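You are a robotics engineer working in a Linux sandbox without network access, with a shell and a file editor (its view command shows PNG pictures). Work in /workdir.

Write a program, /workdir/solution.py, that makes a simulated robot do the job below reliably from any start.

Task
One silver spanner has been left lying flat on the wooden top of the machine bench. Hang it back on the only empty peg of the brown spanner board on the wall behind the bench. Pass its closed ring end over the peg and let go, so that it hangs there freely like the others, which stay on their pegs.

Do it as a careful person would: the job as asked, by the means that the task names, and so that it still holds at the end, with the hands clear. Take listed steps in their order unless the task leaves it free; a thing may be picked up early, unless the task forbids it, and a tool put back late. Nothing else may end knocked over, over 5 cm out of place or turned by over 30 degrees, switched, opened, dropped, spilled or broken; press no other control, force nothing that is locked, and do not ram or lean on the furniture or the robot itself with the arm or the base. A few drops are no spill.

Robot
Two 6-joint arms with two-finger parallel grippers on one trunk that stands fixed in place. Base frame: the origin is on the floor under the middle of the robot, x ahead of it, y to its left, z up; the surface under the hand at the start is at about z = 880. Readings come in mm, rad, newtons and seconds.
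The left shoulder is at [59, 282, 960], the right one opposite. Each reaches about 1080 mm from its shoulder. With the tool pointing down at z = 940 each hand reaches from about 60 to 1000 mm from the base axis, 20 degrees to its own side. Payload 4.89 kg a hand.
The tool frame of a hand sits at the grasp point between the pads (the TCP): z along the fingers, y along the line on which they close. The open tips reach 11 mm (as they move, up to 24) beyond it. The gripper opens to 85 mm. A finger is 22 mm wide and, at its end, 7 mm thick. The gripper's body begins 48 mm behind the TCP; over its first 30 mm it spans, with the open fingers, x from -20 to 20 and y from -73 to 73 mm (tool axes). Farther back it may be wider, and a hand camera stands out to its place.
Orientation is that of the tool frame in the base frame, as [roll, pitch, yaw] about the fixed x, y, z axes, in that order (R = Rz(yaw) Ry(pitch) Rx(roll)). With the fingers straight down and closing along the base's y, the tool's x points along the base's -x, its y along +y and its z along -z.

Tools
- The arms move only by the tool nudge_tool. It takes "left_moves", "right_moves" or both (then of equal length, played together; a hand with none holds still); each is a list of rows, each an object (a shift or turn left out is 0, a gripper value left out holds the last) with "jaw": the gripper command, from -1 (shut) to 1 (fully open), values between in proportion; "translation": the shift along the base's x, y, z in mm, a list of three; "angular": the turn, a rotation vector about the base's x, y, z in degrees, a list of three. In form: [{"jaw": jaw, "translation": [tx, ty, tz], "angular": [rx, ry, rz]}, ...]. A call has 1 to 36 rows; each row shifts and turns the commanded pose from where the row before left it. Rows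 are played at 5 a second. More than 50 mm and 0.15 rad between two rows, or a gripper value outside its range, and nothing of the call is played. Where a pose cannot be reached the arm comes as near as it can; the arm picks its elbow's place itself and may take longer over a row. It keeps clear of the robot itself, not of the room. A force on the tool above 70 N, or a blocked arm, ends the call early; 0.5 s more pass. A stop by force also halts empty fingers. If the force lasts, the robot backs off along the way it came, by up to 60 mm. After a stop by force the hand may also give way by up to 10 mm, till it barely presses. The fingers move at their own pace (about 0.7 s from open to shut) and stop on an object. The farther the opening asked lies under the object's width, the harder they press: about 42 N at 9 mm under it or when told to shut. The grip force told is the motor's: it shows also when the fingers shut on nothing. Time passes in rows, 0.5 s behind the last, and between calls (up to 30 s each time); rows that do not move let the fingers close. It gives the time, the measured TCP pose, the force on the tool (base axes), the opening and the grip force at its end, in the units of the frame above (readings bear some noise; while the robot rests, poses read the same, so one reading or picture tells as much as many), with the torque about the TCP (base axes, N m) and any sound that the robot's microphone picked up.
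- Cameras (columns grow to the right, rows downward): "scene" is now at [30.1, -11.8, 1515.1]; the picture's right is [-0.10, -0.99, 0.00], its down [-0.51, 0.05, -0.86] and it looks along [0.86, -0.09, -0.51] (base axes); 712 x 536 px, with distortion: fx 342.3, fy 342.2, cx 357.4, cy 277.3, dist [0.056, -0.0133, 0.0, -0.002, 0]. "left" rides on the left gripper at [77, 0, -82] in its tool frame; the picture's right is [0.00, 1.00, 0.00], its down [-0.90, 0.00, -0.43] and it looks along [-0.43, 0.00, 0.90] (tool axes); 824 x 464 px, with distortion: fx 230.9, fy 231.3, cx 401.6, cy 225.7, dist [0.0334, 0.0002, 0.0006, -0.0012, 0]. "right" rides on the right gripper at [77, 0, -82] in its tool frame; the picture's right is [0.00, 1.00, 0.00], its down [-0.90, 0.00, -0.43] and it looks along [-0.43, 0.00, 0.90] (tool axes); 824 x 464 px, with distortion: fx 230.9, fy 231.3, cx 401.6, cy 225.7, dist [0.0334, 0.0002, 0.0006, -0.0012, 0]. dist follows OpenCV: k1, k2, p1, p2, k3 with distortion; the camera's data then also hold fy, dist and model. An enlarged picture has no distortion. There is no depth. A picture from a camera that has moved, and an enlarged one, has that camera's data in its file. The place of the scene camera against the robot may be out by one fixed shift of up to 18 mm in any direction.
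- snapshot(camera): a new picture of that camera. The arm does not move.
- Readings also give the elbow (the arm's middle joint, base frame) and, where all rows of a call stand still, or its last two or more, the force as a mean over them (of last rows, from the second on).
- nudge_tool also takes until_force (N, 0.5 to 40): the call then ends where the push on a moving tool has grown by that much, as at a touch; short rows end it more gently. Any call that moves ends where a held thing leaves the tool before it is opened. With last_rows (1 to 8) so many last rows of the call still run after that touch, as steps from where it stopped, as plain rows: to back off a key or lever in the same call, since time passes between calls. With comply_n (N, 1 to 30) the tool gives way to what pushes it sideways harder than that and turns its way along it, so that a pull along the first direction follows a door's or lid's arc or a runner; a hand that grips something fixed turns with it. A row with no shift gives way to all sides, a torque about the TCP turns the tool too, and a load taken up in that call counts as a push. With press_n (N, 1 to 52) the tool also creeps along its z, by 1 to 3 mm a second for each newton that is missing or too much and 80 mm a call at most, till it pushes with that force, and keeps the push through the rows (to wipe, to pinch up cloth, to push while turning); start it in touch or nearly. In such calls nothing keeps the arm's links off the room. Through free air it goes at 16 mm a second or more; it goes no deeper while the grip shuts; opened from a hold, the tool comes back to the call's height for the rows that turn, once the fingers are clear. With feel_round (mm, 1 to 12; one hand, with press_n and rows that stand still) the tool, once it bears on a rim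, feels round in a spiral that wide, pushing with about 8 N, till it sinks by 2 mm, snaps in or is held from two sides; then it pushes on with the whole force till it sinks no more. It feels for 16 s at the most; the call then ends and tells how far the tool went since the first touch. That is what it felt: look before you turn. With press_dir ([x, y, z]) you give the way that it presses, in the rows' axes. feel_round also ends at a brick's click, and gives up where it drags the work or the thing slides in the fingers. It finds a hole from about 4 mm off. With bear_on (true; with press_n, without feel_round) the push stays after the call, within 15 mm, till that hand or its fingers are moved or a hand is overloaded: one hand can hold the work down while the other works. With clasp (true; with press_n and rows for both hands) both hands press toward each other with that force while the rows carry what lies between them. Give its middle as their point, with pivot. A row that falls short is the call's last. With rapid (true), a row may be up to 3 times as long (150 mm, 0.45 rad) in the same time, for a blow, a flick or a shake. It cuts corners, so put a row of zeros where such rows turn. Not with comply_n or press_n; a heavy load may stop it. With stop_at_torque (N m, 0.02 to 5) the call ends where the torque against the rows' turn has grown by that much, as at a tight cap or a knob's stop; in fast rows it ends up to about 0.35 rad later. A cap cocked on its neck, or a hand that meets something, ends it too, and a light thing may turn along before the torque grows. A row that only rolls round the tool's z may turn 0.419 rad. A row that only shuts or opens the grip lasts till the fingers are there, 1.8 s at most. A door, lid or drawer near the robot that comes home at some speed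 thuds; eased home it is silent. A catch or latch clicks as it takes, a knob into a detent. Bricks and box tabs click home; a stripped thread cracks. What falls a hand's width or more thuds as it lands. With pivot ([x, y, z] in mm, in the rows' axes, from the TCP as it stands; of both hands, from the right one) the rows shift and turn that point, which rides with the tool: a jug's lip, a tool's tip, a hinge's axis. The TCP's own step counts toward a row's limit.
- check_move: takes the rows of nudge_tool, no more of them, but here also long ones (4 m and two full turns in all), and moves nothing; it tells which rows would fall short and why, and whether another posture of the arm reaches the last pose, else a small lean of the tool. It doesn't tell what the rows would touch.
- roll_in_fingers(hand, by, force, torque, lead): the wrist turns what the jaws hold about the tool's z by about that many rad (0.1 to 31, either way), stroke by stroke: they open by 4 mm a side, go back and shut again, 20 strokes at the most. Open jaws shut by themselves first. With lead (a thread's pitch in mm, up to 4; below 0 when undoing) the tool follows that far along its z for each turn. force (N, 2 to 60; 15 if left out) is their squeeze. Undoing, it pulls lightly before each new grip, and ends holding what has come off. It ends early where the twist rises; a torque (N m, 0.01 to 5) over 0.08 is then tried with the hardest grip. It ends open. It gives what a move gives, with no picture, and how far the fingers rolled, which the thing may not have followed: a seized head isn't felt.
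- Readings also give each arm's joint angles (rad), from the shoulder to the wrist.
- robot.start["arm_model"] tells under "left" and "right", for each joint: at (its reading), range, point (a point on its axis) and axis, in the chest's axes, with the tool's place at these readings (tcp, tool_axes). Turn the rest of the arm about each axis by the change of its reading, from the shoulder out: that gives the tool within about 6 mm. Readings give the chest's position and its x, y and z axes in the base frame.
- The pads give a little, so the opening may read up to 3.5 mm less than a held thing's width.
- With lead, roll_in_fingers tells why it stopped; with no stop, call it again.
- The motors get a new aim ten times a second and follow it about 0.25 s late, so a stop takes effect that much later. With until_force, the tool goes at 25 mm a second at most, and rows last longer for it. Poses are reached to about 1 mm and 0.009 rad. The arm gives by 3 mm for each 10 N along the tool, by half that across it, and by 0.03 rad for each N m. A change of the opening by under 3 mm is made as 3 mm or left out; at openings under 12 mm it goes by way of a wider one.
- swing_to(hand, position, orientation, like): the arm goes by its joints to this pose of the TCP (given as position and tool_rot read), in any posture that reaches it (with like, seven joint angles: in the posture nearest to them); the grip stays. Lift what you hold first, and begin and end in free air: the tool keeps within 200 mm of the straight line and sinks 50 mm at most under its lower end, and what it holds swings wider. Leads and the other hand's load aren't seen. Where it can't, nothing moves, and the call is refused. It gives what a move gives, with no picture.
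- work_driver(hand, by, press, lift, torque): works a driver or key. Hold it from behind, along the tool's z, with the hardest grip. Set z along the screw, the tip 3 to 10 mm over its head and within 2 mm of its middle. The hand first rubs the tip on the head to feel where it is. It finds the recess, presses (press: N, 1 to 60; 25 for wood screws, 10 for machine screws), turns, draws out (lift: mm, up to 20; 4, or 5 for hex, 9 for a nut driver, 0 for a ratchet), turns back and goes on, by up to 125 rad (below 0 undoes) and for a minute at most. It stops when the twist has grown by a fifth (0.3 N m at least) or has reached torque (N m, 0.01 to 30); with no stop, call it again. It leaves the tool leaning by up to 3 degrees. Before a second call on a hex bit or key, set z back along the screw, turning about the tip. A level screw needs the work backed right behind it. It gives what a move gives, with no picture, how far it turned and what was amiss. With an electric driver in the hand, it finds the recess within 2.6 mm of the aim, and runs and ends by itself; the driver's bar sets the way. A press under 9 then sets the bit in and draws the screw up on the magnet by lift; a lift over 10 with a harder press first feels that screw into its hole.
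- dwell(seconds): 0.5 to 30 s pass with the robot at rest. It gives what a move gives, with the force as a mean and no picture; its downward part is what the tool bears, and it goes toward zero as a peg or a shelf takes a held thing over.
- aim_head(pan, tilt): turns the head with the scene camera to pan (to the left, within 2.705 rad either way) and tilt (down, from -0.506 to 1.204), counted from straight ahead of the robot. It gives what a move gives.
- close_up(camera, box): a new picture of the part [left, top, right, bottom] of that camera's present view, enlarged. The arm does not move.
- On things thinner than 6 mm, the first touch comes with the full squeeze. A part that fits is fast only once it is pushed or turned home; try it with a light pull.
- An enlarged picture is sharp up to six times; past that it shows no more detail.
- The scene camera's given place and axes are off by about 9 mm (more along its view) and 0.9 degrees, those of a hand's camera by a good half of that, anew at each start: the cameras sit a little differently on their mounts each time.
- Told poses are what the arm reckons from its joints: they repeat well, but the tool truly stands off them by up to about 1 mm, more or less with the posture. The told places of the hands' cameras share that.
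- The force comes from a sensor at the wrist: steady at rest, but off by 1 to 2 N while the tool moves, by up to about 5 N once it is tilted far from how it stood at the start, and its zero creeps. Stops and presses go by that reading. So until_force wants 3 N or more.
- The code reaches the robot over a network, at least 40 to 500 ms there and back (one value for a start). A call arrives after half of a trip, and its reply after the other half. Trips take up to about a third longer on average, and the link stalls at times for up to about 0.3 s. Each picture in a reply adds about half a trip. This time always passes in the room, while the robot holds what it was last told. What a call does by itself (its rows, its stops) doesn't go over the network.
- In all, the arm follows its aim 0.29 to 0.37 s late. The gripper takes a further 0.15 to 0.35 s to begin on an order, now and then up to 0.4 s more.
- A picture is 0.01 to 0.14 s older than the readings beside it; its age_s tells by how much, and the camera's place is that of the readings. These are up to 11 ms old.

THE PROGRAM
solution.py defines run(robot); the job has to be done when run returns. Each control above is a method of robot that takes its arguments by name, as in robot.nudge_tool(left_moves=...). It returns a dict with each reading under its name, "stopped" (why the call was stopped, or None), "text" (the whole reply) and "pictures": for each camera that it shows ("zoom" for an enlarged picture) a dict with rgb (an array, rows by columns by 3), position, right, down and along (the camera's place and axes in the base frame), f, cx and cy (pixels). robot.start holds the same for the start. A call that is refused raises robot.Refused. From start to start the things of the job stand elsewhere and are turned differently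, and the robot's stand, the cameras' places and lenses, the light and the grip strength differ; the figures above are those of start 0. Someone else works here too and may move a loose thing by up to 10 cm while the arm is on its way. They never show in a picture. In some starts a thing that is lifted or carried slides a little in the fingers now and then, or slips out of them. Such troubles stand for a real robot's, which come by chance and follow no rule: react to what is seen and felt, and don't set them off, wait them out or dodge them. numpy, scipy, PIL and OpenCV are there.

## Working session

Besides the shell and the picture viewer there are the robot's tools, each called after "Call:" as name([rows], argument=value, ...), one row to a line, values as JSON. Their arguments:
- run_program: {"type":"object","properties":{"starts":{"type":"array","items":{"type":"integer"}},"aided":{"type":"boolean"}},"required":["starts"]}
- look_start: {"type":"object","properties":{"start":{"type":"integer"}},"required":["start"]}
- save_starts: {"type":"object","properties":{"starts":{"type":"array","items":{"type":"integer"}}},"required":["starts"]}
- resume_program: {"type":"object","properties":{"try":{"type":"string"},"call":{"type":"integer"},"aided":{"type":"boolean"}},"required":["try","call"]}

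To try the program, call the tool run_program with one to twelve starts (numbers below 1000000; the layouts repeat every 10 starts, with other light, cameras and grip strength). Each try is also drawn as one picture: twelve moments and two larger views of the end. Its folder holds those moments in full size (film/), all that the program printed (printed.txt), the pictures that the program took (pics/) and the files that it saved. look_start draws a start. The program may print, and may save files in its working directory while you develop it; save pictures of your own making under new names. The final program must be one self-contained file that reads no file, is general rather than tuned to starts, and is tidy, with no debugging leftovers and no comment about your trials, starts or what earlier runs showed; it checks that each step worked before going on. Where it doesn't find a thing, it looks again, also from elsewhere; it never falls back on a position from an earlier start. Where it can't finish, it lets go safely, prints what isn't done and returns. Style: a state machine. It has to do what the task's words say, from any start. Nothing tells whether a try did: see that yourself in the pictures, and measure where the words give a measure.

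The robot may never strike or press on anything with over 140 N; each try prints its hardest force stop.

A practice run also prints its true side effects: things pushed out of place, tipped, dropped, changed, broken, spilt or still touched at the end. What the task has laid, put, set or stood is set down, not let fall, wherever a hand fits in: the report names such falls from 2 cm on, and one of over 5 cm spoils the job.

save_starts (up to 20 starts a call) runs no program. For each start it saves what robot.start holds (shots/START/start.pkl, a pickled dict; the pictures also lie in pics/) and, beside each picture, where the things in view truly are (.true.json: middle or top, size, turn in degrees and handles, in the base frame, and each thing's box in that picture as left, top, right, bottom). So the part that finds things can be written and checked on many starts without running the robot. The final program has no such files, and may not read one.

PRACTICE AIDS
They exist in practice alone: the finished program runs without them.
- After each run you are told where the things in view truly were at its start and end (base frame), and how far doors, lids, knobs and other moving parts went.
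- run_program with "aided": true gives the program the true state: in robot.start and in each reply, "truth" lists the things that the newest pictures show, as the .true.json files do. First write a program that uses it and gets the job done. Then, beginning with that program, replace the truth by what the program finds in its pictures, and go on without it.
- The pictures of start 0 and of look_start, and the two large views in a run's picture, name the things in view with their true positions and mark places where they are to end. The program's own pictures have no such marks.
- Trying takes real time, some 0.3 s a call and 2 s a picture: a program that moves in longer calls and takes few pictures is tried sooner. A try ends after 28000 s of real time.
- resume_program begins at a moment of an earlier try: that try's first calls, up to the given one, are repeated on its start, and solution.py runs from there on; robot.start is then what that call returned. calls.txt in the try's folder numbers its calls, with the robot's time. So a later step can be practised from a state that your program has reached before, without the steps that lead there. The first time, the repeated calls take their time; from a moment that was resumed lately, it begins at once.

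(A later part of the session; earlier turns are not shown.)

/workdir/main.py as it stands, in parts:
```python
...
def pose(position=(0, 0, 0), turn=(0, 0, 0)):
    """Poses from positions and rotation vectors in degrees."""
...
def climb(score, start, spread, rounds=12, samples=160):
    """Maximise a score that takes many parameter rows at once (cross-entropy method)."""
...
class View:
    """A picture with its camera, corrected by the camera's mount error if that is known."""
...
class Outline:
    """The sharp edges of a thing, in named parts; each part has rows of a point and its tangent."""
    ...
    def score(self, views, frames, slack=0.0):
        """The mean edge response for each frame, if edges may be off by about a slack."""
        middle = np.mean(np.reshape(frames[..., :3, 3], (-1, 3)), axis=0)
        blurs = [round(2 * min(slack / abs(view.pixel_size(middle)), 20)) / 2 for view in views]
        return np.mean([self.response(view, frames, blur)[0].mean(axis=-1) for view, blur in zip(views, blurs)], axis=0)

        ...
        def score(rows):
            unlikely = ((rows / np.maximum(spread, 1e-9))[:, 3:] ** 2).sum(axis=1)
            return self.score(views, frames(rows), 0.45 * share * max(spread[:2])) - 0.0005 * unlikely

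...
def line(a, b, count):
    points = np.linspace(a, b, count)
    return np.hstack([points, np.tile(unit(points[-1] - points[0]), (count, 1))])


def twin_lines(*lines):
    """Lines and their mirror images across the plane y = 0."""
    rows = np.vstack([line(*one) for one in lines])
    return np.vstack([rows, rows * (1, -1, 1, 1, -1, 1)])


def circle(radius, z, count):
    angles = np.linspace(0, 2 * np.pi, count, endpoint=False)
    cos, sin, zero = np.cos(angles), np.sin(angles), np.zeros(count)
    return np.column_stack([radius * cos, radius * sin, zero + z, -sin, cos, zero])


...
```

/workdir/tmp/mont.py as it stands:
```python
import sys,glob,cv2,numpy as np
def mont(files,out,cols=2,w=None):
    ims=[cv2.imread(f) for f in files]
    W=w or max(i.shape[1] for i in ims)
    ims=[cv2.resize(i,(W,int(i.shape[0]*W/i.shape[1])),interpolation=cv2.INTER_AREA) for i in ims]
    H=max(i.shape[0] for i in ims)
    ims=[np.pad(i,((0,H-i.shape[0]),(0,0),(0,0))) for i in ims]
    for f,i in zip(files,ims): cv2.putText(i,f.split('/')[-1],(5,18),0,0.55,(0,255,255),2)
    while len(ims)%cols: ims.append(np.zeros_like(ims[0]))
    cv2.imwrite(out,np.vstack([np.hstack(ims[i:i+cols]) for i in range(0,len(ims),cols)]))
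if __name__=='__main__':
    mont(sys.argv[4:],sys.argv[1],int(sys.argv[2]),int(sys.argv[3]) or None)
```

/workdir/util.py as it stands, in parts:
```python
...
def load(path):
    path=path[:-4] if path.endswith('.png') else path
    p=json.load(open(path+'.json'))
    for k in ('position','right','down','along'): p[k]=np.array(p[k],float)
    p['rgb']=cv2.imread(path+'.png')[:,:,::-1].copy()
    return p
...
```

```bash
cd /workdir && sed -n 830,1195p main.py
```

```text
    ends = place(np.linalg.inv(arm.camera) @ held, [(6, 0, 0), (-22, 0, 0)])
    fingers = place(np.linalg.inv(arm.camera), (14, 0, FINGERTIP))
    slopes = ends[:, 1] / ends[:, 2]
    return held[0, 0] > 0 and slopes[0] > -0.92 and slopes[1] < fingers[1] / fingers[2]


def plan_grasp(arm, spanner, clutter, peg_tip):
    """The grasp with room for the fingers that best suits the hanging, or None."""
    to_bench = np.linalg.inv(arm.bench)
    along, flip, tilt, lean = np.array(list(itertools.product(
        np.arange(28, 136, 4), (0, 180), (0, -10, 10, -20, 20), (0, -5, 5))), float).T
    zero = np.zeros_like(along)
    turns = pose(turn=np.column_stack([zero, zero, flip])) @ pose(turn=np.column_stack([lean, tilt, zero]))
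    dislike = 0.025 * abs(along - 88) + 0.12 * abs(tilt) + 0.3 * abs(lean)
    options = []
    for gaps in itertools.product((2.2, 3.2, 4.5, 6), repeat=2):
        opening = 2 * SHANK_HALF_WIDTH + sum(gaps)
        raised = 11 * abs(np.sin(np.radians(tilt))) + (opening / 2 + 7) * abs(np.sin(np.radians(lean)))
        tips = np.column_stack([-along, zero + (gaps[1] - gaps[0]) / 2, HALF_THICK - raised])
        tools = pose(tips) @ turns @ pose(-FINGERTIP * UP)
        spheres = hand_spheres(opening)
        centres = place(spanner @ tools, spheres[:, :3])
        room = np.minimum(machine_distance(place(to_bench, centres)), clutter.distance(centres)) - spheres[:, 3]
        room = np.minimum(room.min(axis=1), min(gaps))
        worth = 4 * np.log(np.maximum(room, 0.1)) + 0.05 * sum(gaps) - dislike
        options += [(worth[i], i, tools[i], opening) for i in np.flatnonzero(room > 0.8)]

    hangs, best, best_worth = {}, None, -np.inf
    for worth, i, tool, opening in sorted(options, key=lambda option: -option[0]):
        if worth <= best_worth:
            break
        held = np.linalg.inv(tool)
        if i not in hangs:
            approach = shifted(spanner @ tool, np.outer(np.linspace(0, HOVER, 8), UP))
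            joints, in_reach = arm.kinematics.solve(approach)
            free = (in_reach.all() and abs(np.diff(joints, axis=0)).max() < 0.5
                    and arm.clearance(joints, crowded=False, opening=opening).min() > 0.7
                    and arm.clearance(joints, crowded=False, opening=0).min() > 3)
            hangs[i] = None if not free else (ring_in_sight(arm, held)
                                              and plan_hanging(arm, peg_tip, [held])[0] is not None)
        if hangs[i] is not None and worth - 4 * (not hangs[i]) > best_worth:
            best, best_worth = Grasp(held, opening, hangs[i]), worth - 4 * (not hangs[i])
    print("grasp worth", best_worth, len(options), len(hangs))
    return best


# ------------------------------------------------------------------ the job

class Job:
    """The state machine: each state does one step, checks it, and returns the state that follows."""

    MOST_VISITS = 8

    def __init__(self, robot):
        self.robot = robot
        self.arm = None
        self.sides = ["right", "left"]              # the arms that have not been tried yet
        self.bench = None
        self.wood_warmth = None
        self.peg = None                             # index of the empty peg
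        self.peg_tip = None
        self.spanner = None                         # pose of the lying spanner, as last seen
        self.grasp = None
        self.hanging = None                         # tool pose with the ring on the peg
        self.resume = self.survey                   # where to go on after a setback with an empty hand

    def run(self):
        state, visits = self.survey, collections.Counter()
        while state is not None:
            visits[state.__name__] += 1
            if visits[state.__name__] > self.MOST_VISITS:
                state = self.give_up
            print("state:", state.__name__)
            try:
                state = state()
            except (Setback, self.robot.Refused) as trouble:
                print("setback:", trouble)
                state = None if state == self.give_up else self.recover

    def on_bench(self, *point):
        return place(self.bench, point)

    @property
    def peg_axis(self):
        return self.bench[:3, :3] @ PEG_AXIS

    # --- getting to know the place

    def survey(self):
        """Find the board with the head's camera."""
        for pan in (None, 0.0, -0.6, 0.6, -1.1, 1.1):
            if pan is None:
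                picture = self.robot.start["pictures"]["scene"]
            else:
                self.robot.aim_head(pan=pan, tilt=0.2)
                picture = self.robot.snapshot(camera="scene")["pictures"]["scene"]
            rough = find_board(View(picture))
            if rough is not None:
                box = View(picture).box_round(place(rough, board_outline(90, 5)))
                enlarged = View(self.robot.close_up(camera="scene", box=box)["pictures"]["zoom"])
                self.bench = fit_board(enlarged, rough, (12, 12, 12, 0.7, 0.7, 2), (8, 3, 1.2))[0]
                print("bench", self.bench[:2, 3].round(1), np.degrees(np.arctan2(*self.bench[1::-1, 0])).round(2))
                return self.choose_arm
        return self.clear_the_view

    def clear_the_view(self):
        """Draw both hands back and outward, out of the head's sight of the wall."""
        self.robot.nudge_tool(left_moves=[{"translation": [-12, 7, 0]}] * 10,
                              right_moves=[{"translation": [-12, -7, 0]}] * 10)
        return self.survey

    def choose_arm(self):
        """Take the next arm that has not been tried."""
        if not self.sides:
            return self.give_up
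        if self.arm is not None:
            self.arm.travel(self.arm.kinematics.rest)
        self.arm = Arm(self.robot, self.sides.pop(0), self.bench)
        self.arm.read(self.robot.dwell(seconds=0.5))
        return self.calibrate

    def calibrate(self):
        """Look at the bench from several sides to learn how the hand's camera sits on its mount."""
        self.resume = self.calibrate
        target, views = self.on_bench(-570, -270, BENCH_TOP), []
        for x, y, height, spin in ((-30, -40, 400, 0), (-150, -60, 330, 40), (-170, 60, 330, 70), (-60, 30, 310, 20),
                                   (-170, 110, 300, -30), (-200, -20, 280, -65), (-110, -40, 320, -20), (-130, 20, 260, 10)):
            top = self.bench[:3, :3] @ (-np.cos(np.radians(spin)), -np.sin(np.radians(spin)), 0)
            if self.arm.look(target + self.bench[:3, :3] @ (x, y, height), target, [top]):
                views.append(View(self.robot.snapshot(camera=self.arm.side)["pictures"][self.arm.side]))
        if len(views) < 4:
            return self.choose_arm
        self.arm.mount, agreeing = calibrate_mount(views)
        print("mount", len(views), agreeing, self.arm.mount[:3, 3].round(2), np.degrees(difference(np.eye(4), self.arm.mount)[1]).round(3))
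        if agreeing < 120:
            raise Setback("the views of the hand's camera do not agree")
        return self.read_board

    def board_views(self):
        """Views of the whole board by the hand's camera, from one place after another."""
        middle = self.on_bench(0, 0, 1400)
        for x, y, z in ((-480, -290, 1400), (-430, -330, 1440), (-560, -250, 1470), (-480, 200, 1450)):
            if self.arm.look(self.on_bench(x, y, z), middle, [UP, -UP]):
                yield self.arm.close_up(place(self.bench, board_outline(55, 5).reshape(-1, 3)))

    def read_board(self):
        """Measure where the board is, and see which of its pegs is empty."""
        self.resume = self.read_board
        for view in self.board_views():
            bench, contrast = fit_board(view, self.bench, (20, 20, 5, 0.2, 0.2, 2), (20, 8, 3, 1.2))
            evidence = hung_evidence(view, bench)
            print("board", bench[:2, 3].round(1), np.degrees(np.arctan2(*bench[1::-1, 0])).round(2), contrast.round(2), evidence.round(2))
            if np.sort(contrast)[1] > 0.5 and (evidence < 0.15).sum() == 1:
                break
        else:
            raise Setback("no single empty peg is to be seen")
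        self.bench = self.arm.bench = bench
        self.arm.margin = 25.0
        self.peg = int(np.nanargmin(evidence))
        self.peg_tip = place(bench, PEG_ROOTS[self.peg] + PEG_LENGTH * PEG_AXIS)
        warmth, seen = view.sample(view.warmth(), place(bench, board_outline(-15, 30)))
        self.wood_warmth = np.median(warmth[seen])
        if plan_hanging(self.arm, self.peg_tip, [pose((95, 0, FINGERTIP - HALF_THICK))])[0] is None:
            return self.choose_arm
        return self.search

    # --- picking the spanner up

    def search(self):
        """Look over the bench for the spanner, nearest places first."""
        self.resume = self.search
        self.arm.set_opening(FULL_OPENING)
        spots = list(place(self.bench, SEARCH_SPOTS))
        near = self.arm.tool[:3, 3] if self.spanner is None else place(self.spanner, SPANNER_MIDDLE)
        spots.sort(key=lambda spot: np.linalg.norm((spot - near)[:2]))
        for spot in spots:
            for x, y, height in ((0, 0, 370), (-100, -60, 360), (-200, 0, 400), (0, -150, 400), (-100, 0, 480)):
                if self.arm.look(spot + self.bench[:3, :3] @ (x, y, height), spot, [-self.bench[:3, 0], self.bench[:3, 0]]):
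                    corners = spot + np.array([(-200, -260, 0), (-200, 260, 0), (200, -260, 0), (200, 260, 0)]) @ self.bench[:3, :3].T
                    found = detect_spanner(self.arm.close_up(corners), spot)
                    if found is not None:
                        self.spanner = found
                        return self.inspect
                    break
        raise Setback("the spanner is nowhere to be seen")

    def inspect(self):
        """View the spanner and what stands round it from several sides, and choose a grasp."""
        middle = place(self.spanner, SPANNER_MIDDLE)
        axes = pose_from_axes(middle, self.spanner[:3, 0], UP)
        around = place(axes, list(itertools.product((-125, 125), (-130, 130), (0,))))
        tops = (axes @ pose(turn=np.outer((0, -25, 25, -50, 50), UP)))[:, :3, 0]
        views = []
        for x, y in ((-140, 0), (0, -140), (0, 140), (140, 0), (0, 0)):
            for height in (240, 290, 340):
                eye = place(axes, (x, y, height))
                if self.arm.look(eye, middle, tops) or self.arm.look(eye, middle):
                    views.append(self.arm.close_up(around))
                    break
        if len(views) < 2:
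            raise Setback("the camera cannot get round the spanner")
        spanner, parts = fit_spanner(views, self.spanner, (3, 3, 4, 2, 2, 1.5))
        print("inspect", len(views), place(spanner, SPANNER_MIDDLE).round(1), spanner[:3, 0].round(3), spanner[:3, 2].round(3), [round(float(v), 2) for v in parts.values()])
        if not is_spanner(parts):
            raise Setback("the spanner is no longer where it was seen")
        if -spanner[2, 2] > np.cos(np.radians(6)) and abs(spanner[2, 0]) < 0.02:
            spanner = pose_from_axes(place(spanner, SPANNER_MIDDLE), spanner[:3, 0], -UP) @ pose(-SPANNER_MIDDLE)
        self.spanner = spanner
        ground = place(spanner, SPANNER_MIDDLE) - HALF_THICK * UP
        self.grasp = plan_grasp(self.arm, spanner, Clutter(views, ground, self.wood_warmth, spanner), self.peg_tip)
        if self.grasp is None:
            raise Setback("there is no room for the fingers beside the spanner")
        print("grasp", self.grasp.held[:3, 3].round(1), np.degrees(difference(np.eye(4), self.grasp.held)[1]).round(), self.grasp.opening, self.grasp.hangs)
        return self.reach_down

    def grasp_pose(self, height=0.0):
        return shifted(self.spanner @ np.linalg.inv(self.grasp.held), height * UP)

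    def reach_down(self):
        """Lower the fingers on either side of the shank, looking again on the way."""
        arm = self.arm
        arm.set_opening(self.grasp.opening)
        if not arm.travel_to_any(self.grasp_pose(HOVER)[None], room=3):
            raise Setback("the hand cannot get over the spanner")
        for height in (HOVER, 45.0):
            if arm.straight(self.grasp_pose(height), 5.0, until_force=6):
                raise Setback("the hand met something on its way down")
            view = arm.close_up(place(self.spanner, [(25, -25, 0), (25, 25, 0), (-130, -25, 0), (-130, 25, 0)]))
            spanner, parts = fit_spanner([view], self.spanner, (1.5, 1.5, 0, 0, 0, 1))
            moved = np.linalg.norm(place(spanner, EDGE_POINTS) - place(self.spanner, EDGE_POINTS), axis=1).max()
            print("relook", place(spanner, SPANNER_MIDDLE).round(1), round(moved, 1), [round(float(v), 2) for v in parts.values()])
            if parts["shank"] < 0.2 or moved > 5:
                raise Setback("the spanner is no longer where it was seen")
            self.spanner = spanner
        arm.settle_at(self.grasp_pose(40.0), until_force=6)
        if not arm.straight(self.grasp_pose(8.0), 3.0, until_force=5):
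            arm.straight(self.grasp_pose(-3.0), 1.0, until_force=4)
        short = arm.tool[2, 3] - self.grasp_pose()[2, 3]
        print("touch", difference(self.grasp_pose(), arm.tool)[0].round(1))
        if short > 2.5:
            raise Setback("the fingers came down on something")
        return self.take

    def take(self):
        """Shut the fingers on the shank and lift the spanner clear."""
        arm = self.arm
        arm.play([{"translation": [0, 0, 0.6]}])
        arm.set_opening(0)
        print("width", arm.opening)
        if not arm.grips_shank():
            raise Setback("the fingers did not close on the shank")
        arm.held = self.grasp.held.copy()
        arm.held[1, 3] = 0
        if arm.straight(shifted(arm.tool, HOVER * UP), 5.0, until_force=12):
            raise Setback("the spanner caught on something")
        return self.carry if self.grasp.hangs else self.lay_down

    def lay_down(self):
        raise Setback("not yet")

    # --- hanging it up

    def measure_held(self, view=None):
        """See how the spanner sits in the fingers; returns how far its ring has moved in them."""
        arm = self.arm
        if view is None:
            view = arm.close_up(place(arm.tool, [(125, -25, 20), (125, 25, 20), (5, -25, 20), (5, 25, 20)]))
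        tool = view.pose @ np.linalg.inv(arm.camera)
        spanner, parts = fit_spanner([view], tool @ arm.held, (1.5, 1, 1.5, 1, 1.5, 0.7), pivot=(0, 0, 0))
        held = np.linalg.inv(tool) @ spanner
        print("held", held[:3, 3].round(1), np.degrees(difference(np.eye(4), held)[1]).round(1), [round(float(v), 2) for v in parts.values()])
        if not is_spanner(parts):
            raise Setback("the ring is not to be seen in the hand")
        moved = np.linalg.norm(held[:3, 3] - arm.held[:3, 3])
        arm.held = held
        return moved

    def before_peg(self, distance):
        """The tool pose with the ring on the peg's line, this far short of its tip."""
        ring = place(self.hanging, self.arm.held[:3, 3])
        return shifted(self.hanging, self.peg_tip + distance * self.peg_axis - ring)

    def carry(self):
        """Bring the spanner upright before the empty peg."""
        self.measure_held()
        self.hanging = plan_hanging(self.arm, self.peg_tip, [self.arm.held])[0]
        if self.hanging is None:
            return self.lay_down
        if not self.arm.travel_to_any(self.before_peg(60)[None]):
            raise Setback("the hand cannot get before the peg")
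        return self.aim

    def peg_view(self):
        ring = place(self.arm.tool @ self.arm.held, [(20, -20, 0), (20, 20, 0), (-45, 0, 0)])
        tip = self.peg_tip + np.array(list(itertools.product((-12, 12), repeat=3)))
        return self.arm.close_up(np.vstack([ring, tip]))

    def aim(self):
        """Fix the peg's tip from both sides of the ring, then line the ring up with the peg."""
        arm, origins, directions = self.arm, [], []
        for side in (-1, 1):
            tool = self.before_peg(55)
            eye, ring = place(tool, arm.camera[:3, 3]), place(tool, arm.held[:3, 3])
            beyond = eye + unit(ring - eye) * np.linalg.norm(self.peg_tip - eye)
            across = self.bench[:3, 1]
            arm.straight(shifted(tool, across * ((self.peg_tip - beyond) @ across + 34 * side)))
            view = self.peg_view()
            origins.append(view.origin)
            directions.append(find_peg_tip(view, self.peg_tip, 9))
        tip, miss = meet(origins, directions)
        print("tip", tip.round(1), (tip - self.peg_tip).round(1), round(miss, 2))
        if miss > 1.5 or np.linalg.norm(tip - self.peg_tip) > 15:
            raise Setback("the two views of the peg do not agree")
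        self.peg_tip = tip
        self.measure_held(view)
        arm.straight(self.before_peg(30))
        return self.thread

    def thread(self):
        """Pass the ring over the peg and lower it until the peg bears it."""
        arm = self.arm
        arm.settle_at(self.before_peg(13), until_force=5)
        self.measure_held(self.peg_view())
        arm.settle_at(self.before_peg(13), until_force=5)
        if arm.straight(self.before_peg(-HANG_DEPTH), 2.0, until_force=4):
            raise Setback("the ring met the peg")
        top = arm.tool[2, 3]
        touched = arm.straight(shifted(arm.tool, -11 * UP), 0.6, until_force=3)
        print("lowered", touched, round(top - arm.tool[2, 3], 1), arm.joints)
        if not touched:
            raise Setback("the peg does not bear the ring")
        return self.release

    def release(self):
        """Let go slowly, so that the spanner comes to hang without swinging, and draw back."""
        self.resume = self.verify
        self.arm.set_opening(58, rows=11)
        self.arm.straight(shifted(self.arm.tool, -110 * self.bench[:3, 0]), 12.0)
        return self.verify

    def verify(self):
        """See that a spanner now hangs on every peg."""
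        for view in self.board_views():
            evidence = hung_evidence(view, self.bench)
            print("verify", evidence.round(2))
            if (evidence > 0.15).all():
                return self.finish
        return self.search

    def finish(self):
        self.arm.travel(self.arm.kinematics.rest)
        print("done: the spanner hangs on its peg")
        return None

    # --- when things go wrong

    def recover(self):
        return self.give_up

    def give_up(self):
        print("not done: the spanner is not on its peg")
        return None


def run(robot):
    Job(robot).run()
```

```bash
cd /workdir && cat tmp/t8.py && echo ------- && cat tmp/t9.py && echo ------ && cat tmp/exp1.py && echo ----- && cat util.py && cat tmp/t1.py
```

```text
import sys,pickle,glob,time; sys.path.insert(0,'.')
from main import *
np.set_printoptions(suppress=True,linewidth=200,precision=2)
M=pickle.load(open('tmp/mounts.pkl','rb')); NOM=pickle.load(open('tmp/nom.pkl','rb'))
def lines(a, b, count):
    points = np.linspace(a, b, count)
    one = np.hstack([points, np.tile(unit(points[-1] - points[0]), (count, 1))])
    return np.vstack([one, one * (1, -1, 1, 1, -1, 1)])
R=np.vstack([lines((11, 49.25, -24), (11, 49.25, 5), 24), lines((11, 44.1, -24), (11, 44.1, 5), 24), lines((-10.75, 42.6, -24), (-10.75, 42.6, 5), 24),
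  lines((-5, 42.6, 11.15), (5, 42.6, 11.15), 8), lines((11, 45, 8.05), (11, 48.5, 8.05), 6), lines((11, 44.7, -26), (11, 48.2, -26), 6), lines((6.95, 44.7, -26), (6.95, 48.2, -26), 6)])
def resp(v,frames,blur):
    p=place(frames,R[:,:3]); t=place(frames,R[:,:3]+R[:,3:])-p
    return v.edges(p,t,blur)[0].mean(-1)
def calib(p,prior=0.002):
    v=View(p); v.pose=NOM.copy(); v.origin=NOM[:3,3]
    px=1/v.pixel_size(np.zeros(3))
    g=np.arange(-18,18.1,1.5); grid=np.array(list(itertools.product(g,g,g)))
    best=np.r_[grid[np.argmax(resp(v,pose(grid),round(0.7*px,1)))],0,0,0]
    sp=np.array([1,1,1,.4,.4,.4]); piv=np.array([5,0,-8.])
    fr=lambda r: pose(piv)@pose(r[...,:3],r[...,3:])@pose(-piv)
    for share,blur in ((1,0.4*px),(0.5,0.2*px),(0.3,0.7)):
        best=climb(lambda r:resp(v,fr(r),round(blur,1))-prior*((r[:,3:]/0.4)**2).sum(1),best,sp*(share,share,share,1,1,1),rounds=14)
    m=np.linalg.inv(NOM)@np.linalg.inv(fr(best))@NOM
    return np.r_[m[:3,3],np.degrees(difference(np.eye(4),m)[1])],resp(v,fr(best),0)
for s in (1,8,5):
    L=pickle.load(open(f'runs/010_start{s}/log.pkl','rb')); print(s,'BA',M[s])
    for p,tool,w in L['fingers'][:4]:
        t=time.time(); e,r=calib(p,0.0005); print('    ',e,round(float(r),2),round(time.time()-t,1))
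if len(sys.argv)>1:
  out=[]
  for f in sorted(glob.glob('shots/*/start.pkl')):
    s=pickle.load(open(f,'rb'))
    for side in ('right','left'):
        e,r=calib(s['pictures'][side]); out.append(np.r_[e,r])
  out=np.array(out); print(out.mean(0),out.std(0),abs(out).max(0),np.sort(out[:,-1])[:8])
-------
import sys,pickle,glob,time; sys.path.insert(0,'.')
from main import *
import main, util
np.set_printoptions(suppress=True,linewidth=200,precision=2)
M=pickle.load(open('tmp/mounts.pkl','rb'))
for s,b in ((1,pose((988,100,0))),(8,pose((988,100,0))),(5,pose((953,-692,0),(0,0,-45))@pose((25,215,0)))):
    L=pickle.load(open(f'runs/010_start{s}/log.pkl','rb'))
    vs=[View(p,pose(M[s][:3],M[s][3:]),0.2) for p in L['views']]
    for k in range(2):
        views=[vs[i] for i in (k*3,k*3+7,k*3+14)]
        t=time.time(); f=detect_spanner(views,place(b,SEARCH_SPOTS[0]))
        print(s,[int(v.origin[2]-880) for v in views],None if f is None else (place(f,SPANNER_MIDDLE),f[:3,0],f[:3,2],np.array(list(SPANNER.clarity(views,f).values()))),round(time.time()-t,1))
------

import pickle
def run(robot):
    job = Job(robot)
    job.survey(); job.choose_arm()
    arm = job.arm; arm.margin = 45.0
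    log = dict(fingers=[], views=[], told=arm.told_camera)
    def fingers():
        p = robot.close_up(camera="right", box=[212, 215, 592, 429])["pictures"]["zoom"]
        log["fingers"].append((p, arm.tool.copy(), arm.opening))
    fingers()
    rnd = np.random.default_rng(1); cands = []
    for _ in range(400):
        target = job.on_bench(-560 + rnd.uniform(-80, 60), -250 + rnd.uniform(-90, 90), 880)
        off = (rnd.uniform(-180, 60), rnd.uniform(-100, 120), rnd.uniform(230, 480))
        spin = np.radians(rnd.uniform(-100, 100))
        top = job.bench[:3, :3] @ (-np.cos(spin), -np.sin(spin), 0)
        cands.append(arm.gaze_poses(target + job.bench[:3, :3] @ off, target, [top])[0])
    joints, ok = arm.kinematics.solve(np.array(cands))
    joints = list(joints[ok & (arm.clearance(joints) > 50)][:22])
    while joints:
        i = int(np.argmin([np.linalg.norm(j - arm.joints) for j in joints]))
        try:
            arm.travel(joints.pop(i))
        except Setback as e:
            print(e); continue
        log["views"].append(robot.snapshot(camera="right")["pictures"]["right"])
        if len(joints) % 8 == 0:
            fingers()
    for w in (55, 24):
        arm.set_opening(w); fingers()
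    pickle.dump(log, open("log.pkl", "wb"))
-----
import numpy as np, cv2, json
def load(path):
    path=path[:-4] if path.endswith('.png') else path
    p=json.load(open(path+'.json'))
    for k in ('position','right','down','along'): p[k]=np.array(p[k],float)
    p['rgb']=cv2.imread(path+'.png')[:,:,::-1].copy()
    return p
def project(p,X):
    d=np.asarray(X,float)-p['position']; z=d@p['along']
    x=d@p['right']/z; y=d@p['down']/z
    if p.get('dist') is not None:
        k1,k2,p1,p2,k3=p['dist']; r2=x*x+y*y; g=1+k1*r2+k2*r2*r2+k3*r2**3
        x,y=x*g+2*p1*x*y+p2*(r2+2*x*x), y*g+p1*(r2+2*y*y)+2*p2*x*y
    return np.stack([p['cx']+p['f']*x,p['cy']+p.get('fy',p['f'])*y],-1)
def ray(p,u,v):
    x=(u-p['cx'])/p['f']; y=(v-p['cy'])/p.get('fy',p['f'])
    if p.get('dist') is not None:
        x,y=cv2.undistortPoints(np.array([[[x,y]]],float),np.eye(3),np.array(p['dist'],float))[0,0]
    d=p['along']+x*p['right']+y*p['down']; return d/np.linalg.norm(d)
def tri(obs):
    A=np.zeros((3,3)); b=np.zeros(3)
    for p,u,v in obs:
        d=ray(p,u,v); M=np.eye(3)-np.outer(d,d); A+=M; b+=M@p['position']
    return np.linalg.solve(A,b)
def onplane(p,u,v,n,c):
    d=ray(p,u,v); n=np.array(n,float); return p['position']+d*(c-n@p['position'])/(n@d)
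def rectify(p,o,ex,ey,w,h,res):
    I,J=np.meshgrid(np.arange(w),np.arange(h))
    X=np.array(o,float)+I[...,None]*res*np.array(ex,float)+J[...,None]*res*np.array(ey,float)
    uv=project(p,X).astype(np.float32)
    return cv2.remap(p['rgb'],uv[...,0],uv[...,1],cv2.INTER_LINEAR)
def save(f,im): cv2.imwrite(f,np.ascontiguousarray(im[:,:,::-1]))
import sys,time,pickle; sys.path.insert(0,'.')
from solution import *
def true_bench(i):
    k=i%10
    P={5:([953,-692,0],-45)}.get(k,([963,-65 if k in (0,3) else -115,0],0))
    return pose(P[0],(0,0,P[1]))@pose((25,215,0))
if __name__=='__main__':
  for i in eval(sys.argv[1]):
    s=pickle.load(open(f'shots/{i}/start.pkl','rb')); t=time.time()
    b=find_board(View(s['pictures']['scene']))
    if b is None: print(i,None); continue
    e=np.linalg.inv(true_bench(i))@b
    print(i,e[:2,3].round(),np.degrees(np.arctan2(e[1,0],e[0,0])).round(1),'at press',(place(e,(-500,-100,0))-(-500,-100,0))[:2].round(),round(time.time()-t,1))
```

View /workdir/start0/pics/000_scene.png

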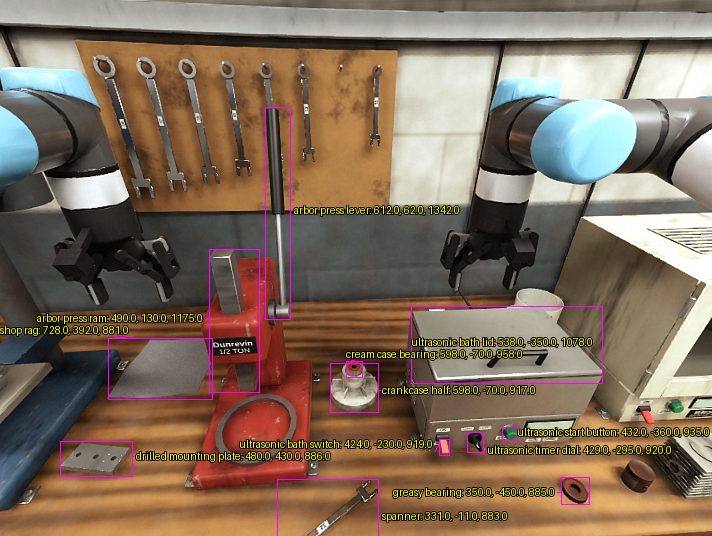

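```bash
cd /workdir && ls runs runs/009_start4 runs/009_start4/pics | head -120 && cat runs/009_start4/printed.txt && cat runs/009_start3/printed.txt && cat runs/009_start5/printed.txt
```

```text
runs:
002_start5
003_start1
004_start1
005_start1
006_start1
008_start1
009_start0
009_start2
009_start3
009_start4
009_start5
009_start6
009_start7
009_start8
009_start9
010_start1
010_start5
010_start8

runs/009_start4:
calls.txt
film
film.png
pics
printed.txt
solution.py

runs/009_start4/pics:
000_left.json
000_left.png
000_right.json
000_right.png
000_scene.json
000_scene.png
001_zoom.json
001_zoom.png
004_right.json
004_right.png
007_right.json
007_right.png
009_right.json
009_right.png
013_right.json
013_right.png
017_right.json
017_right.png
020_zoom.json
020_zoom.png
024_zoom.json
024_zoom.png
028_zoom.json
028_zoom.png
032_zoom.json
032_zoom.png
036_zoom.json
036_zoom.png
039_zoom.json
039_zoom.png
042_zoom.json
042_zoom.png
047_zoom.json
047_zoom.png
050_zoom.json
050_zoom.png
060_zoom.json
060_zoom.png
state: survey
bench [980.9  91.3] -1.26
state: choose_arm
state: calibrate
mount 5 145 [-2.66 -3.32  7.27] [0.389 0.34  0.048]
state: read_board
board [989.9  96. ] 0.04 [0.85 0.1  0.6  1.  ] [0.24 0.66 0.58 0.57 0.76 0.86 0.05 0.77]
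state: search
detect [([0.68, 0.59, 0.77, 0.54], array([305., -50., 883.])), ([0.27, 0.56, -0.04, 0.27], array([470., -50., 873.]))]
state: inspect
inspect 5 [388.6 -50.7 883.1] [-1.     0.006  0.008] [-0.008 -0.033 -0.999] [0.67, 0.61, 0.42, 0.63]
grasp worth 7.46703787691222 5718 1
grasp [76.   0.  20.7] [0. 0. 0.] 24.4 True
state: reach_down
relook [388.8 -50.6 883.1] 0.4 [0.65, 0.62, 0.52, 0.0]
relook [389.1 -50.8 883.1] 0.4 [0.6, 0.67, 0.26, 0.0]
touch [0.3 0.2 0.2]
state: take
width 12.7
state: carry
held [76.7 -1.  21.4] [0.2 1.4 0.3] [0.58, 0.62, 0.41, 0.0]
setback: the spanner has slipped out of the fingers
state: recover
state: give_up
not done: the spanner is not on its peg
state: survey
bench [969.4 157.2] 0.48
state: choose_arm
state: calibrate
mount 5 152 [ 6.07 -4.56  2.03] [-0.993 -0.554 -1.105]
state: read_board
board [995.4 146.1] -0.35 [0.83 0.19 0.64 0.97] [0.34 0.61 0.62 0.79 0.85 0.85 0.05 0.61]
state: search
detect [([0.71, 0.7, 0.81, 0.58], array([287.,  -5., 874.])), ([0.34, 0.66, -0.25, 0.31], array([459.,  -3., 875.]))]
state: inspect
inspect 5 [372.4  -1.  880.8] [-1.    -0.019  0.017] [-0.016 -0.022 -1.   ] [0.57, 0.61, 0.33, 0.44]
grasp worth 5.96703787691222 5199 35
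grasp [76.  -0.2 22.4] [-5.  0.  0.] 24.4 True
state: reach_down
relook [3.703e+02 3.000e-01 8.808e+02] 2.8 [0.73, 0.69, 0.84, 0.0]
relook [369.1   1.9 880.8] 2.1 [0.62, 0.7, 0.88, 0.0]
touch [-0.4 -0.   1.8]
state: take
width 13.3
setback: the spanner has slipped out of the fingers
state: recover
state: give_up
not done: the spanner is not on its peg
state: survey
bench [1118.3 -554.7] -45.1
state: choose_arm
state: calibrate
mount 7 496 [1.43 0.34 0.18] [ 0.427  0.12  -0.27 ]
state: read_board
board [1122.2 -559.9] -44.86 [0.92 0.29 0.64 1.  ] [0.6  0.7  0.59 0.75 0.88 0.85 0.07 0.73]
state: search
detect [([0.62, 0.58, 0.8, 0.0], array([ 673., -320.,  882.])), ([0.46, 0.25, -0.05, 0.17], array([ 636., -252.,  866.]))]
state: inspect
inspect 4 [ 730.7 -378.6  883.1] [-0.706  0.708  0.001] [-0.009 -0.008 -1.   ] [0.83, 0.7, 0.68, 0.6]
grasp worth -0.6295785355816874 566 1
grasp [80.   1.3 22.3] [5. 0. 0.] 19.1 True
state: reach_down
relook [ 731.1 -378.2  883.1] 0.9 [0.7, 0.69, 0.69, 0.0]
relook [ 730.9 -378.1  883.1] 0.3 [0.71, 0.71, 0.15, 0.0]
touch [0.7 0.5 0.3]
state: take
width 13.3
state: carry
held [80.8 -0.5 22.1] [ 4.8 -1.4  0. ] [0.58, 0.65, 0.79, 0.0]
state: aim
tip [ 934.2 -674.  1548.2] [-1.4  3.5  0.1] 0.16
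held [80.9 -0.4 22.1] [ 1.8  1.  -0.5] [0.64, 0.65, 0.0, 0.0]
state: thread
held [80.8 -0.4 22.1] [ 2.1 -0.9  0.3] [0.64, 0.68, 0.0, 0.0]
lowered True 3.3 [-0.346  0.826  0.482  2.918  1.95   3.025]
state: release
state: verify
verify [0.73 0.65 0.64 0.75 0.87 0.84 0.75 0.69]
state: finish
done: the spanner hangs on its peg
```

```bash
cd /workdir && ls runs/009_start5/pics/*zoom.png && python3 tmp/mont.py tmp/m.png 2 800 $(ls runs/009_start5/pics/*zoom.png | sed -n 3,8p) && python3 - <<'E'
import json
t=json.load(open('start0/pics/000_scene.true.json')) if __import__('os').path.exists('start0/pics/000_scene.true.json') else None
import glob
f=sorted(glob.glob('shots/0/pics/*scene*.true.json')); print(f)
for o in json.load(open(f[0])) if isinstance(json.load(open(f[0])),list) else json.load(open(f[0])).values(): print(o)
E
```

```text
runs/009_start5/pics/001_zoom.png
runs/009_start5/pics/023_zoom.png
runs/009_start5/pics/027_zoom.png
runs/009_start5/pics/031_zoom.png
runs/009_start5/pics/034_zoom.png
runs/009_start5/pics/036_zoom.png
runs/009_start5/pics/039_zoom.png
runs/009_start5/pics/044_zoom.png
runs/009_start5/pics/047_zoom.png
runs/009_start5/pics/059_zoom.png
runs/009_start5/pics/064_zoom.png
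runs/009_start5/pics/066_zoom.png
runs/009_start5/pics/072_zoom.png
runs/009_start5/pics/085_zoom.png
['shots/0/pics/000_scene.true.json']
0.0
[{'name': 'spanner', 'centre': [331.0, -11.0, 883.0], 'size': [28.0, 192.0, 7.0], 'yaw': 33.0, 'tilt': 0, 'foot_top_z': [879.0, 887.0], 'box': [277, 479, 378, 556]}, {'name': 'seventh spanner peg', 'top': [963.0, -65.0, 1547.0], 'size': [6.0, 50.0], 'yaw': -90.0}, {'name': 'arbor press ram', 'centre': [490.0, 130.0, 1175.0], 'moves': 'slides', 'axis': [0.0, 0.0, -1.0], 'now': 0.0, 'shut_open': [0.0, 78.0], 'box': [209, 249, 259, 392]}, {'name': 'ultrasonic bath lid', 'centre': [538.0, -350.0, 1078.0], 'handles': [[452.0, -350.0, 1121.0]], 'moves': 'turns', 'axis': [0.0, 1.0, 0.0], 'pivot': [643.0, -350.0, 1082.0], 'now': -0.0, 'shut_open': [0.0, 100.0], 'box': [411, 306, 602, 383]}, {'name': 'arbor press lever', 'centre': [612.0, 62.0, 1342.0], 'handles': [[644.0, 62.0, 1412.0]], 'moves': 'turns', 'axis': [0.0, -1.0, 0.0], 'pivot': [535.0, 62.0, 1170.0], 'now': 0.0, 'shut_open': [0.0, 124.0], 'box': [265, 107, 290, 319]}, {'name': 'ultrasonic start button', 'centre': [432.0, -360.0, 935.0], 'handles': [[424.0, -360.0, 935.0]], 'moves': 'slides', 'axis': [1.0, 0.0, 0.0], 'now': -0.0, 'shut_open': [0.0, 5.0], 'box': [502, 427, 517, 440]}, {'name': 'ultrasonic timer dial', 'centre': [429.0, -295.0, 920.0], 'handles': [[423.0, -295.0, 920.0]], 'moves': 'turns', 'axis': [1.0, 0.0, 0.0], 'pivot': [440.0, -295.0, 920.0], 'now': 0.0, 'shut_open': [0.0, 60.0], 'box': [467, 432, 483, 452]}, {'name': 'ultrasonic bath switch', 'centre': [424.0, -230.0, 919.0], 'handles': [[417.0, -230.0, 916.0]], 'moves': 'turns', 'axis': [0.0, 1.0, 0.0], 'pivot': [437.0, -230.0, 925.0], 'now': -25.0, 'shut_open': [-25.0, 25.0], 'box': [439, 439, 449, 455]},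 {'name': 'drill quill', 'centre': [510.0, 630.0, 1253.0], 'moves': 'slides', 'axis': [0.0, 0.0, -1.0], 'now': -0.0, 'shut_open': [0.0, 70.0]}, {'name': 'cream case bearing', 'centre': [598.0, -70.0, 958.0], 'moves': 'slides', 'axis': [0.0, 0.0, -1.0], 'now': 0.0, 'shut_open': [0.0, 10.0], 'box': [346, 361, 362, 377]}, {'name': 'drilled mounting plate', 'centre': [480.0, 430.0, 886.0], 'size': [100.0, 46.0, 12.0], 'yaw': 78.0, 'tilt': 0, 'foot_top_z': [880.0, 892.0], 'box': [60, 441, 132, 476]}, {'name': 'crankcase half', 'centre': [598.0, -70.0, 917.0], 'size': [110.0, 110.0, 74.0], 'yaw': 90.0, 'tilt': 0, 'foot_top_z': [880.0, 954.0], 'box': [330, 363, 378, 412]}, {'name': 'greasy bearing', 'centre': [350.0, -450.0, 885.0], 'size': [39.0, 39.0, 10.0], 'yaw': 90.0, 'tilt': 0, 'foot_top_z': [880.0, 890.0], 'box': [561, 477, 589, 504]}, {'name': 'shop rag', 'centre': [728.0, 392.0, 881.0], 'corners': [[628.0, 295.0, 881.0], [827.0, 288.0, 881.0], [833.0, 486.0, 881.0], [634.0, 492.0, 881.0]], 'top_z': 881.0, 'own_corners': [[827.0, 288.0, 881.0], [833.0, 486.0, 881.0], [634.0, 492.0, 881.0], [628.0, 295.0, 881.0]], 'lies_open': 1.0, 'box': [108, 338, 212, 399]}]
```

View /workdir/tmp/m.png

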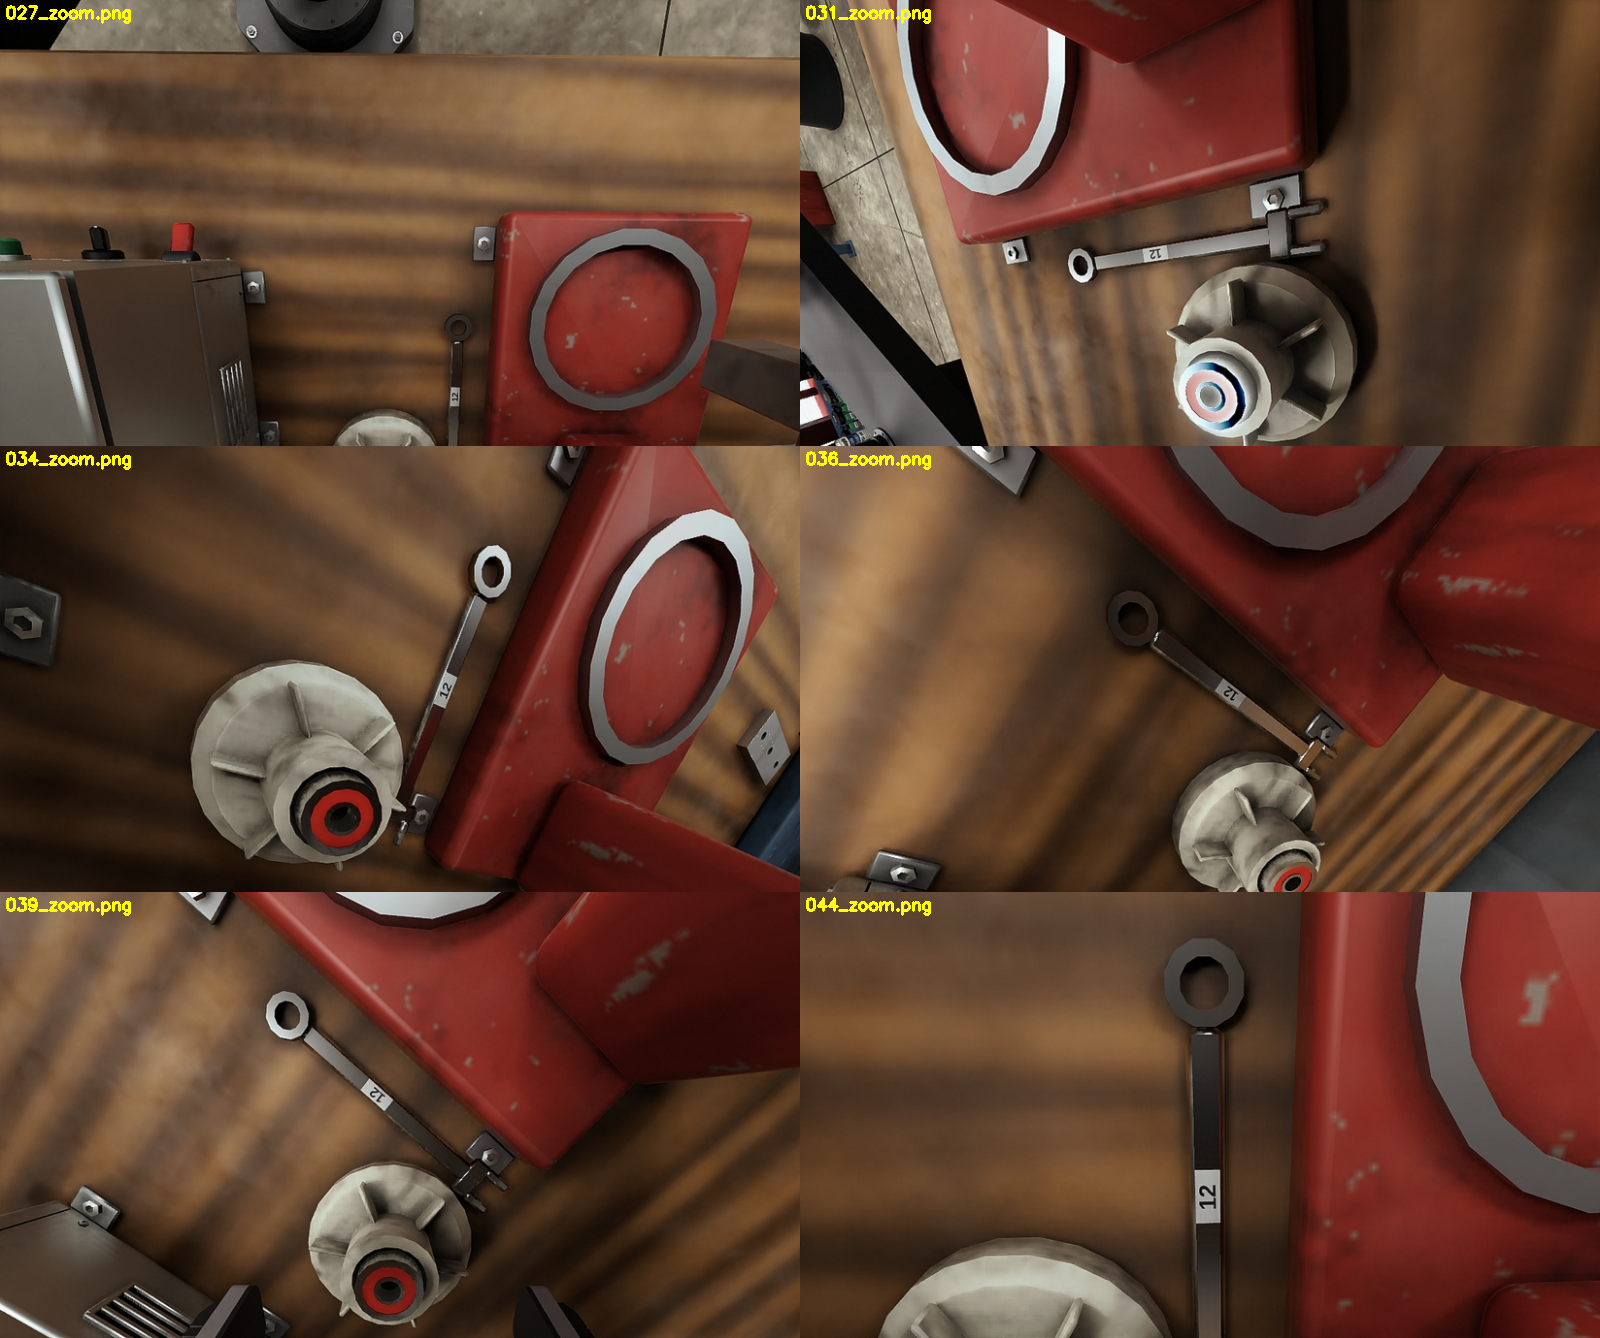

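```bash
cd /workdir && cat > tmp/t10.py <<'E'
import sys,pickle,glob,time; sys.path.insert(0,'.')
from main import *
np.set_printoptions(suppress=True,linewidth=200,precision=2)
M=pickle.load(open('tmp/mounts.pkl','rb'))
for s,b in ((1,pose((988,100,0))),(8,pose((988,100,0))),(5,pose((953,-692,0),(0,0,-45))@pose((25,215,0)))):
    L=pickle.load(open(f'runs/010_start{s}/log.pkl','rb'))
    vs=[View(p,pose(M[s][:3],M[s][3:]),0.2) for p in L['views']]
    # work ring
    def sc(rows):
        out=[]
        for x,y,z,r1,r2 in rows:
            o=Outline(a=np.vstack([circle(r1,0,60),circle(r2,0,60)]))
            out.append(o.score(vs,b@pose((x,y,z)),slack))
        return np.array(out)
    slack=2; best=climb(sc,(-497,-20,925,75,63),(3,3,3,2,2),rounds=6,samples=40)
    slack=0; best=climb(sc,best,(1,1,1,1,1),rounds=8,samples=40); print(s,'ring',best,sc([best]))
    for name,x0,y0,sg in (('pf',-563,-140,1),('pr',-333,-140,1),('bf',-530,-330,-1),('br',-370,-330,-1)):
        def sc(rows):
            out=[]
            for x,y,z,w in rows:
                o=Outline(a=np.vstack([twin_lines(((1,w,0),(14,w,0),10)),line((0,-13,0),(0,13,0),16)]))
                out.append(o.score(vs,b@pose((x,y,z),(0,0,90*sg)),slack))
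            return np.array(out)
        slack=2; best=climb(sc,(x0,y0,883,15),(6,2,1,1),rounds=6,samples=48)
        slack=0; best=climb(sc,best,(1,1,1,1),rounds=8,samples=40); print(s,name,best,sc([best]))
E
python3 tmp/t10.py
```

```text
1 ring [-497.47  -20.1   929.03   77.13   64.02] [0.44]
1 pf [-563.42 -140.28  882.41   15.77] [0.56]
1 pr [-334.27 -139.79  881.99   16.76] [0.29]
1 bf [-522.76 -329.98  881.15   15.67] [0.41]
1 br [-373.59 -329.69  882.45   17.04] [0.36]
8 ring [-498.34  -20.12  929.85   76.93   64.52] [0.43]
8 pf [-563.66 -139.19  881.99   15.21] [0.48]
8 pr [-333.53 -139.63  882.21   16.46] [0.35]
8 bf [-523.59 -330.9   882.64   15.44] [0.38]
8 br [-373.23 -330.49  882.95   16.15] [0.43]
5 ring [-497.39  -20.8   929.     76.73   64.34] [0.46]
5 pf [-563.22 -139.6   880.86   15.42] [0.54]
5 pr [-323.54 -138.84  884.06   20.2 ] [0.25]
5 bf [-523.24 -331.35  881.54   15.26] [0.52]
5 br [-372.95 -331.3   881.97   16.24] [0.41]
```

```bash
cd /workdir && tail -5 runs/009_start4/calls.txt | cut -c1-400; tail -4 runs/009_start3/calls.txt | cut -c1-400; python3 - <<'E'
import json
p=json.load(open('runs/009_start5/pics/027_zoom.json')); print(p)
E
```

```text
43 97.0 s nudge_tool
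44 103.9 s nudge_tool
45 104.1 s close_up
46 109.0 s nudge_tool
47 111.8 s nudge_tool
40 96.0 s nudge_tool
41 97.6 s nudge_tool
42 100.2 s nudge_tool
43 102.6 s nudge_tool
{'position': [582.6, -307.6, 1249.8], 'right': [0.706, 0.7082, 0.0024], 'down': [0.6746, -0.6735, 0.3023], 'along': [0.2157, -0.2118, -0.9532], 'f': 400.3, 'cx': 416.2, 'cy': 379.8, 'age_s': 0.121}
```

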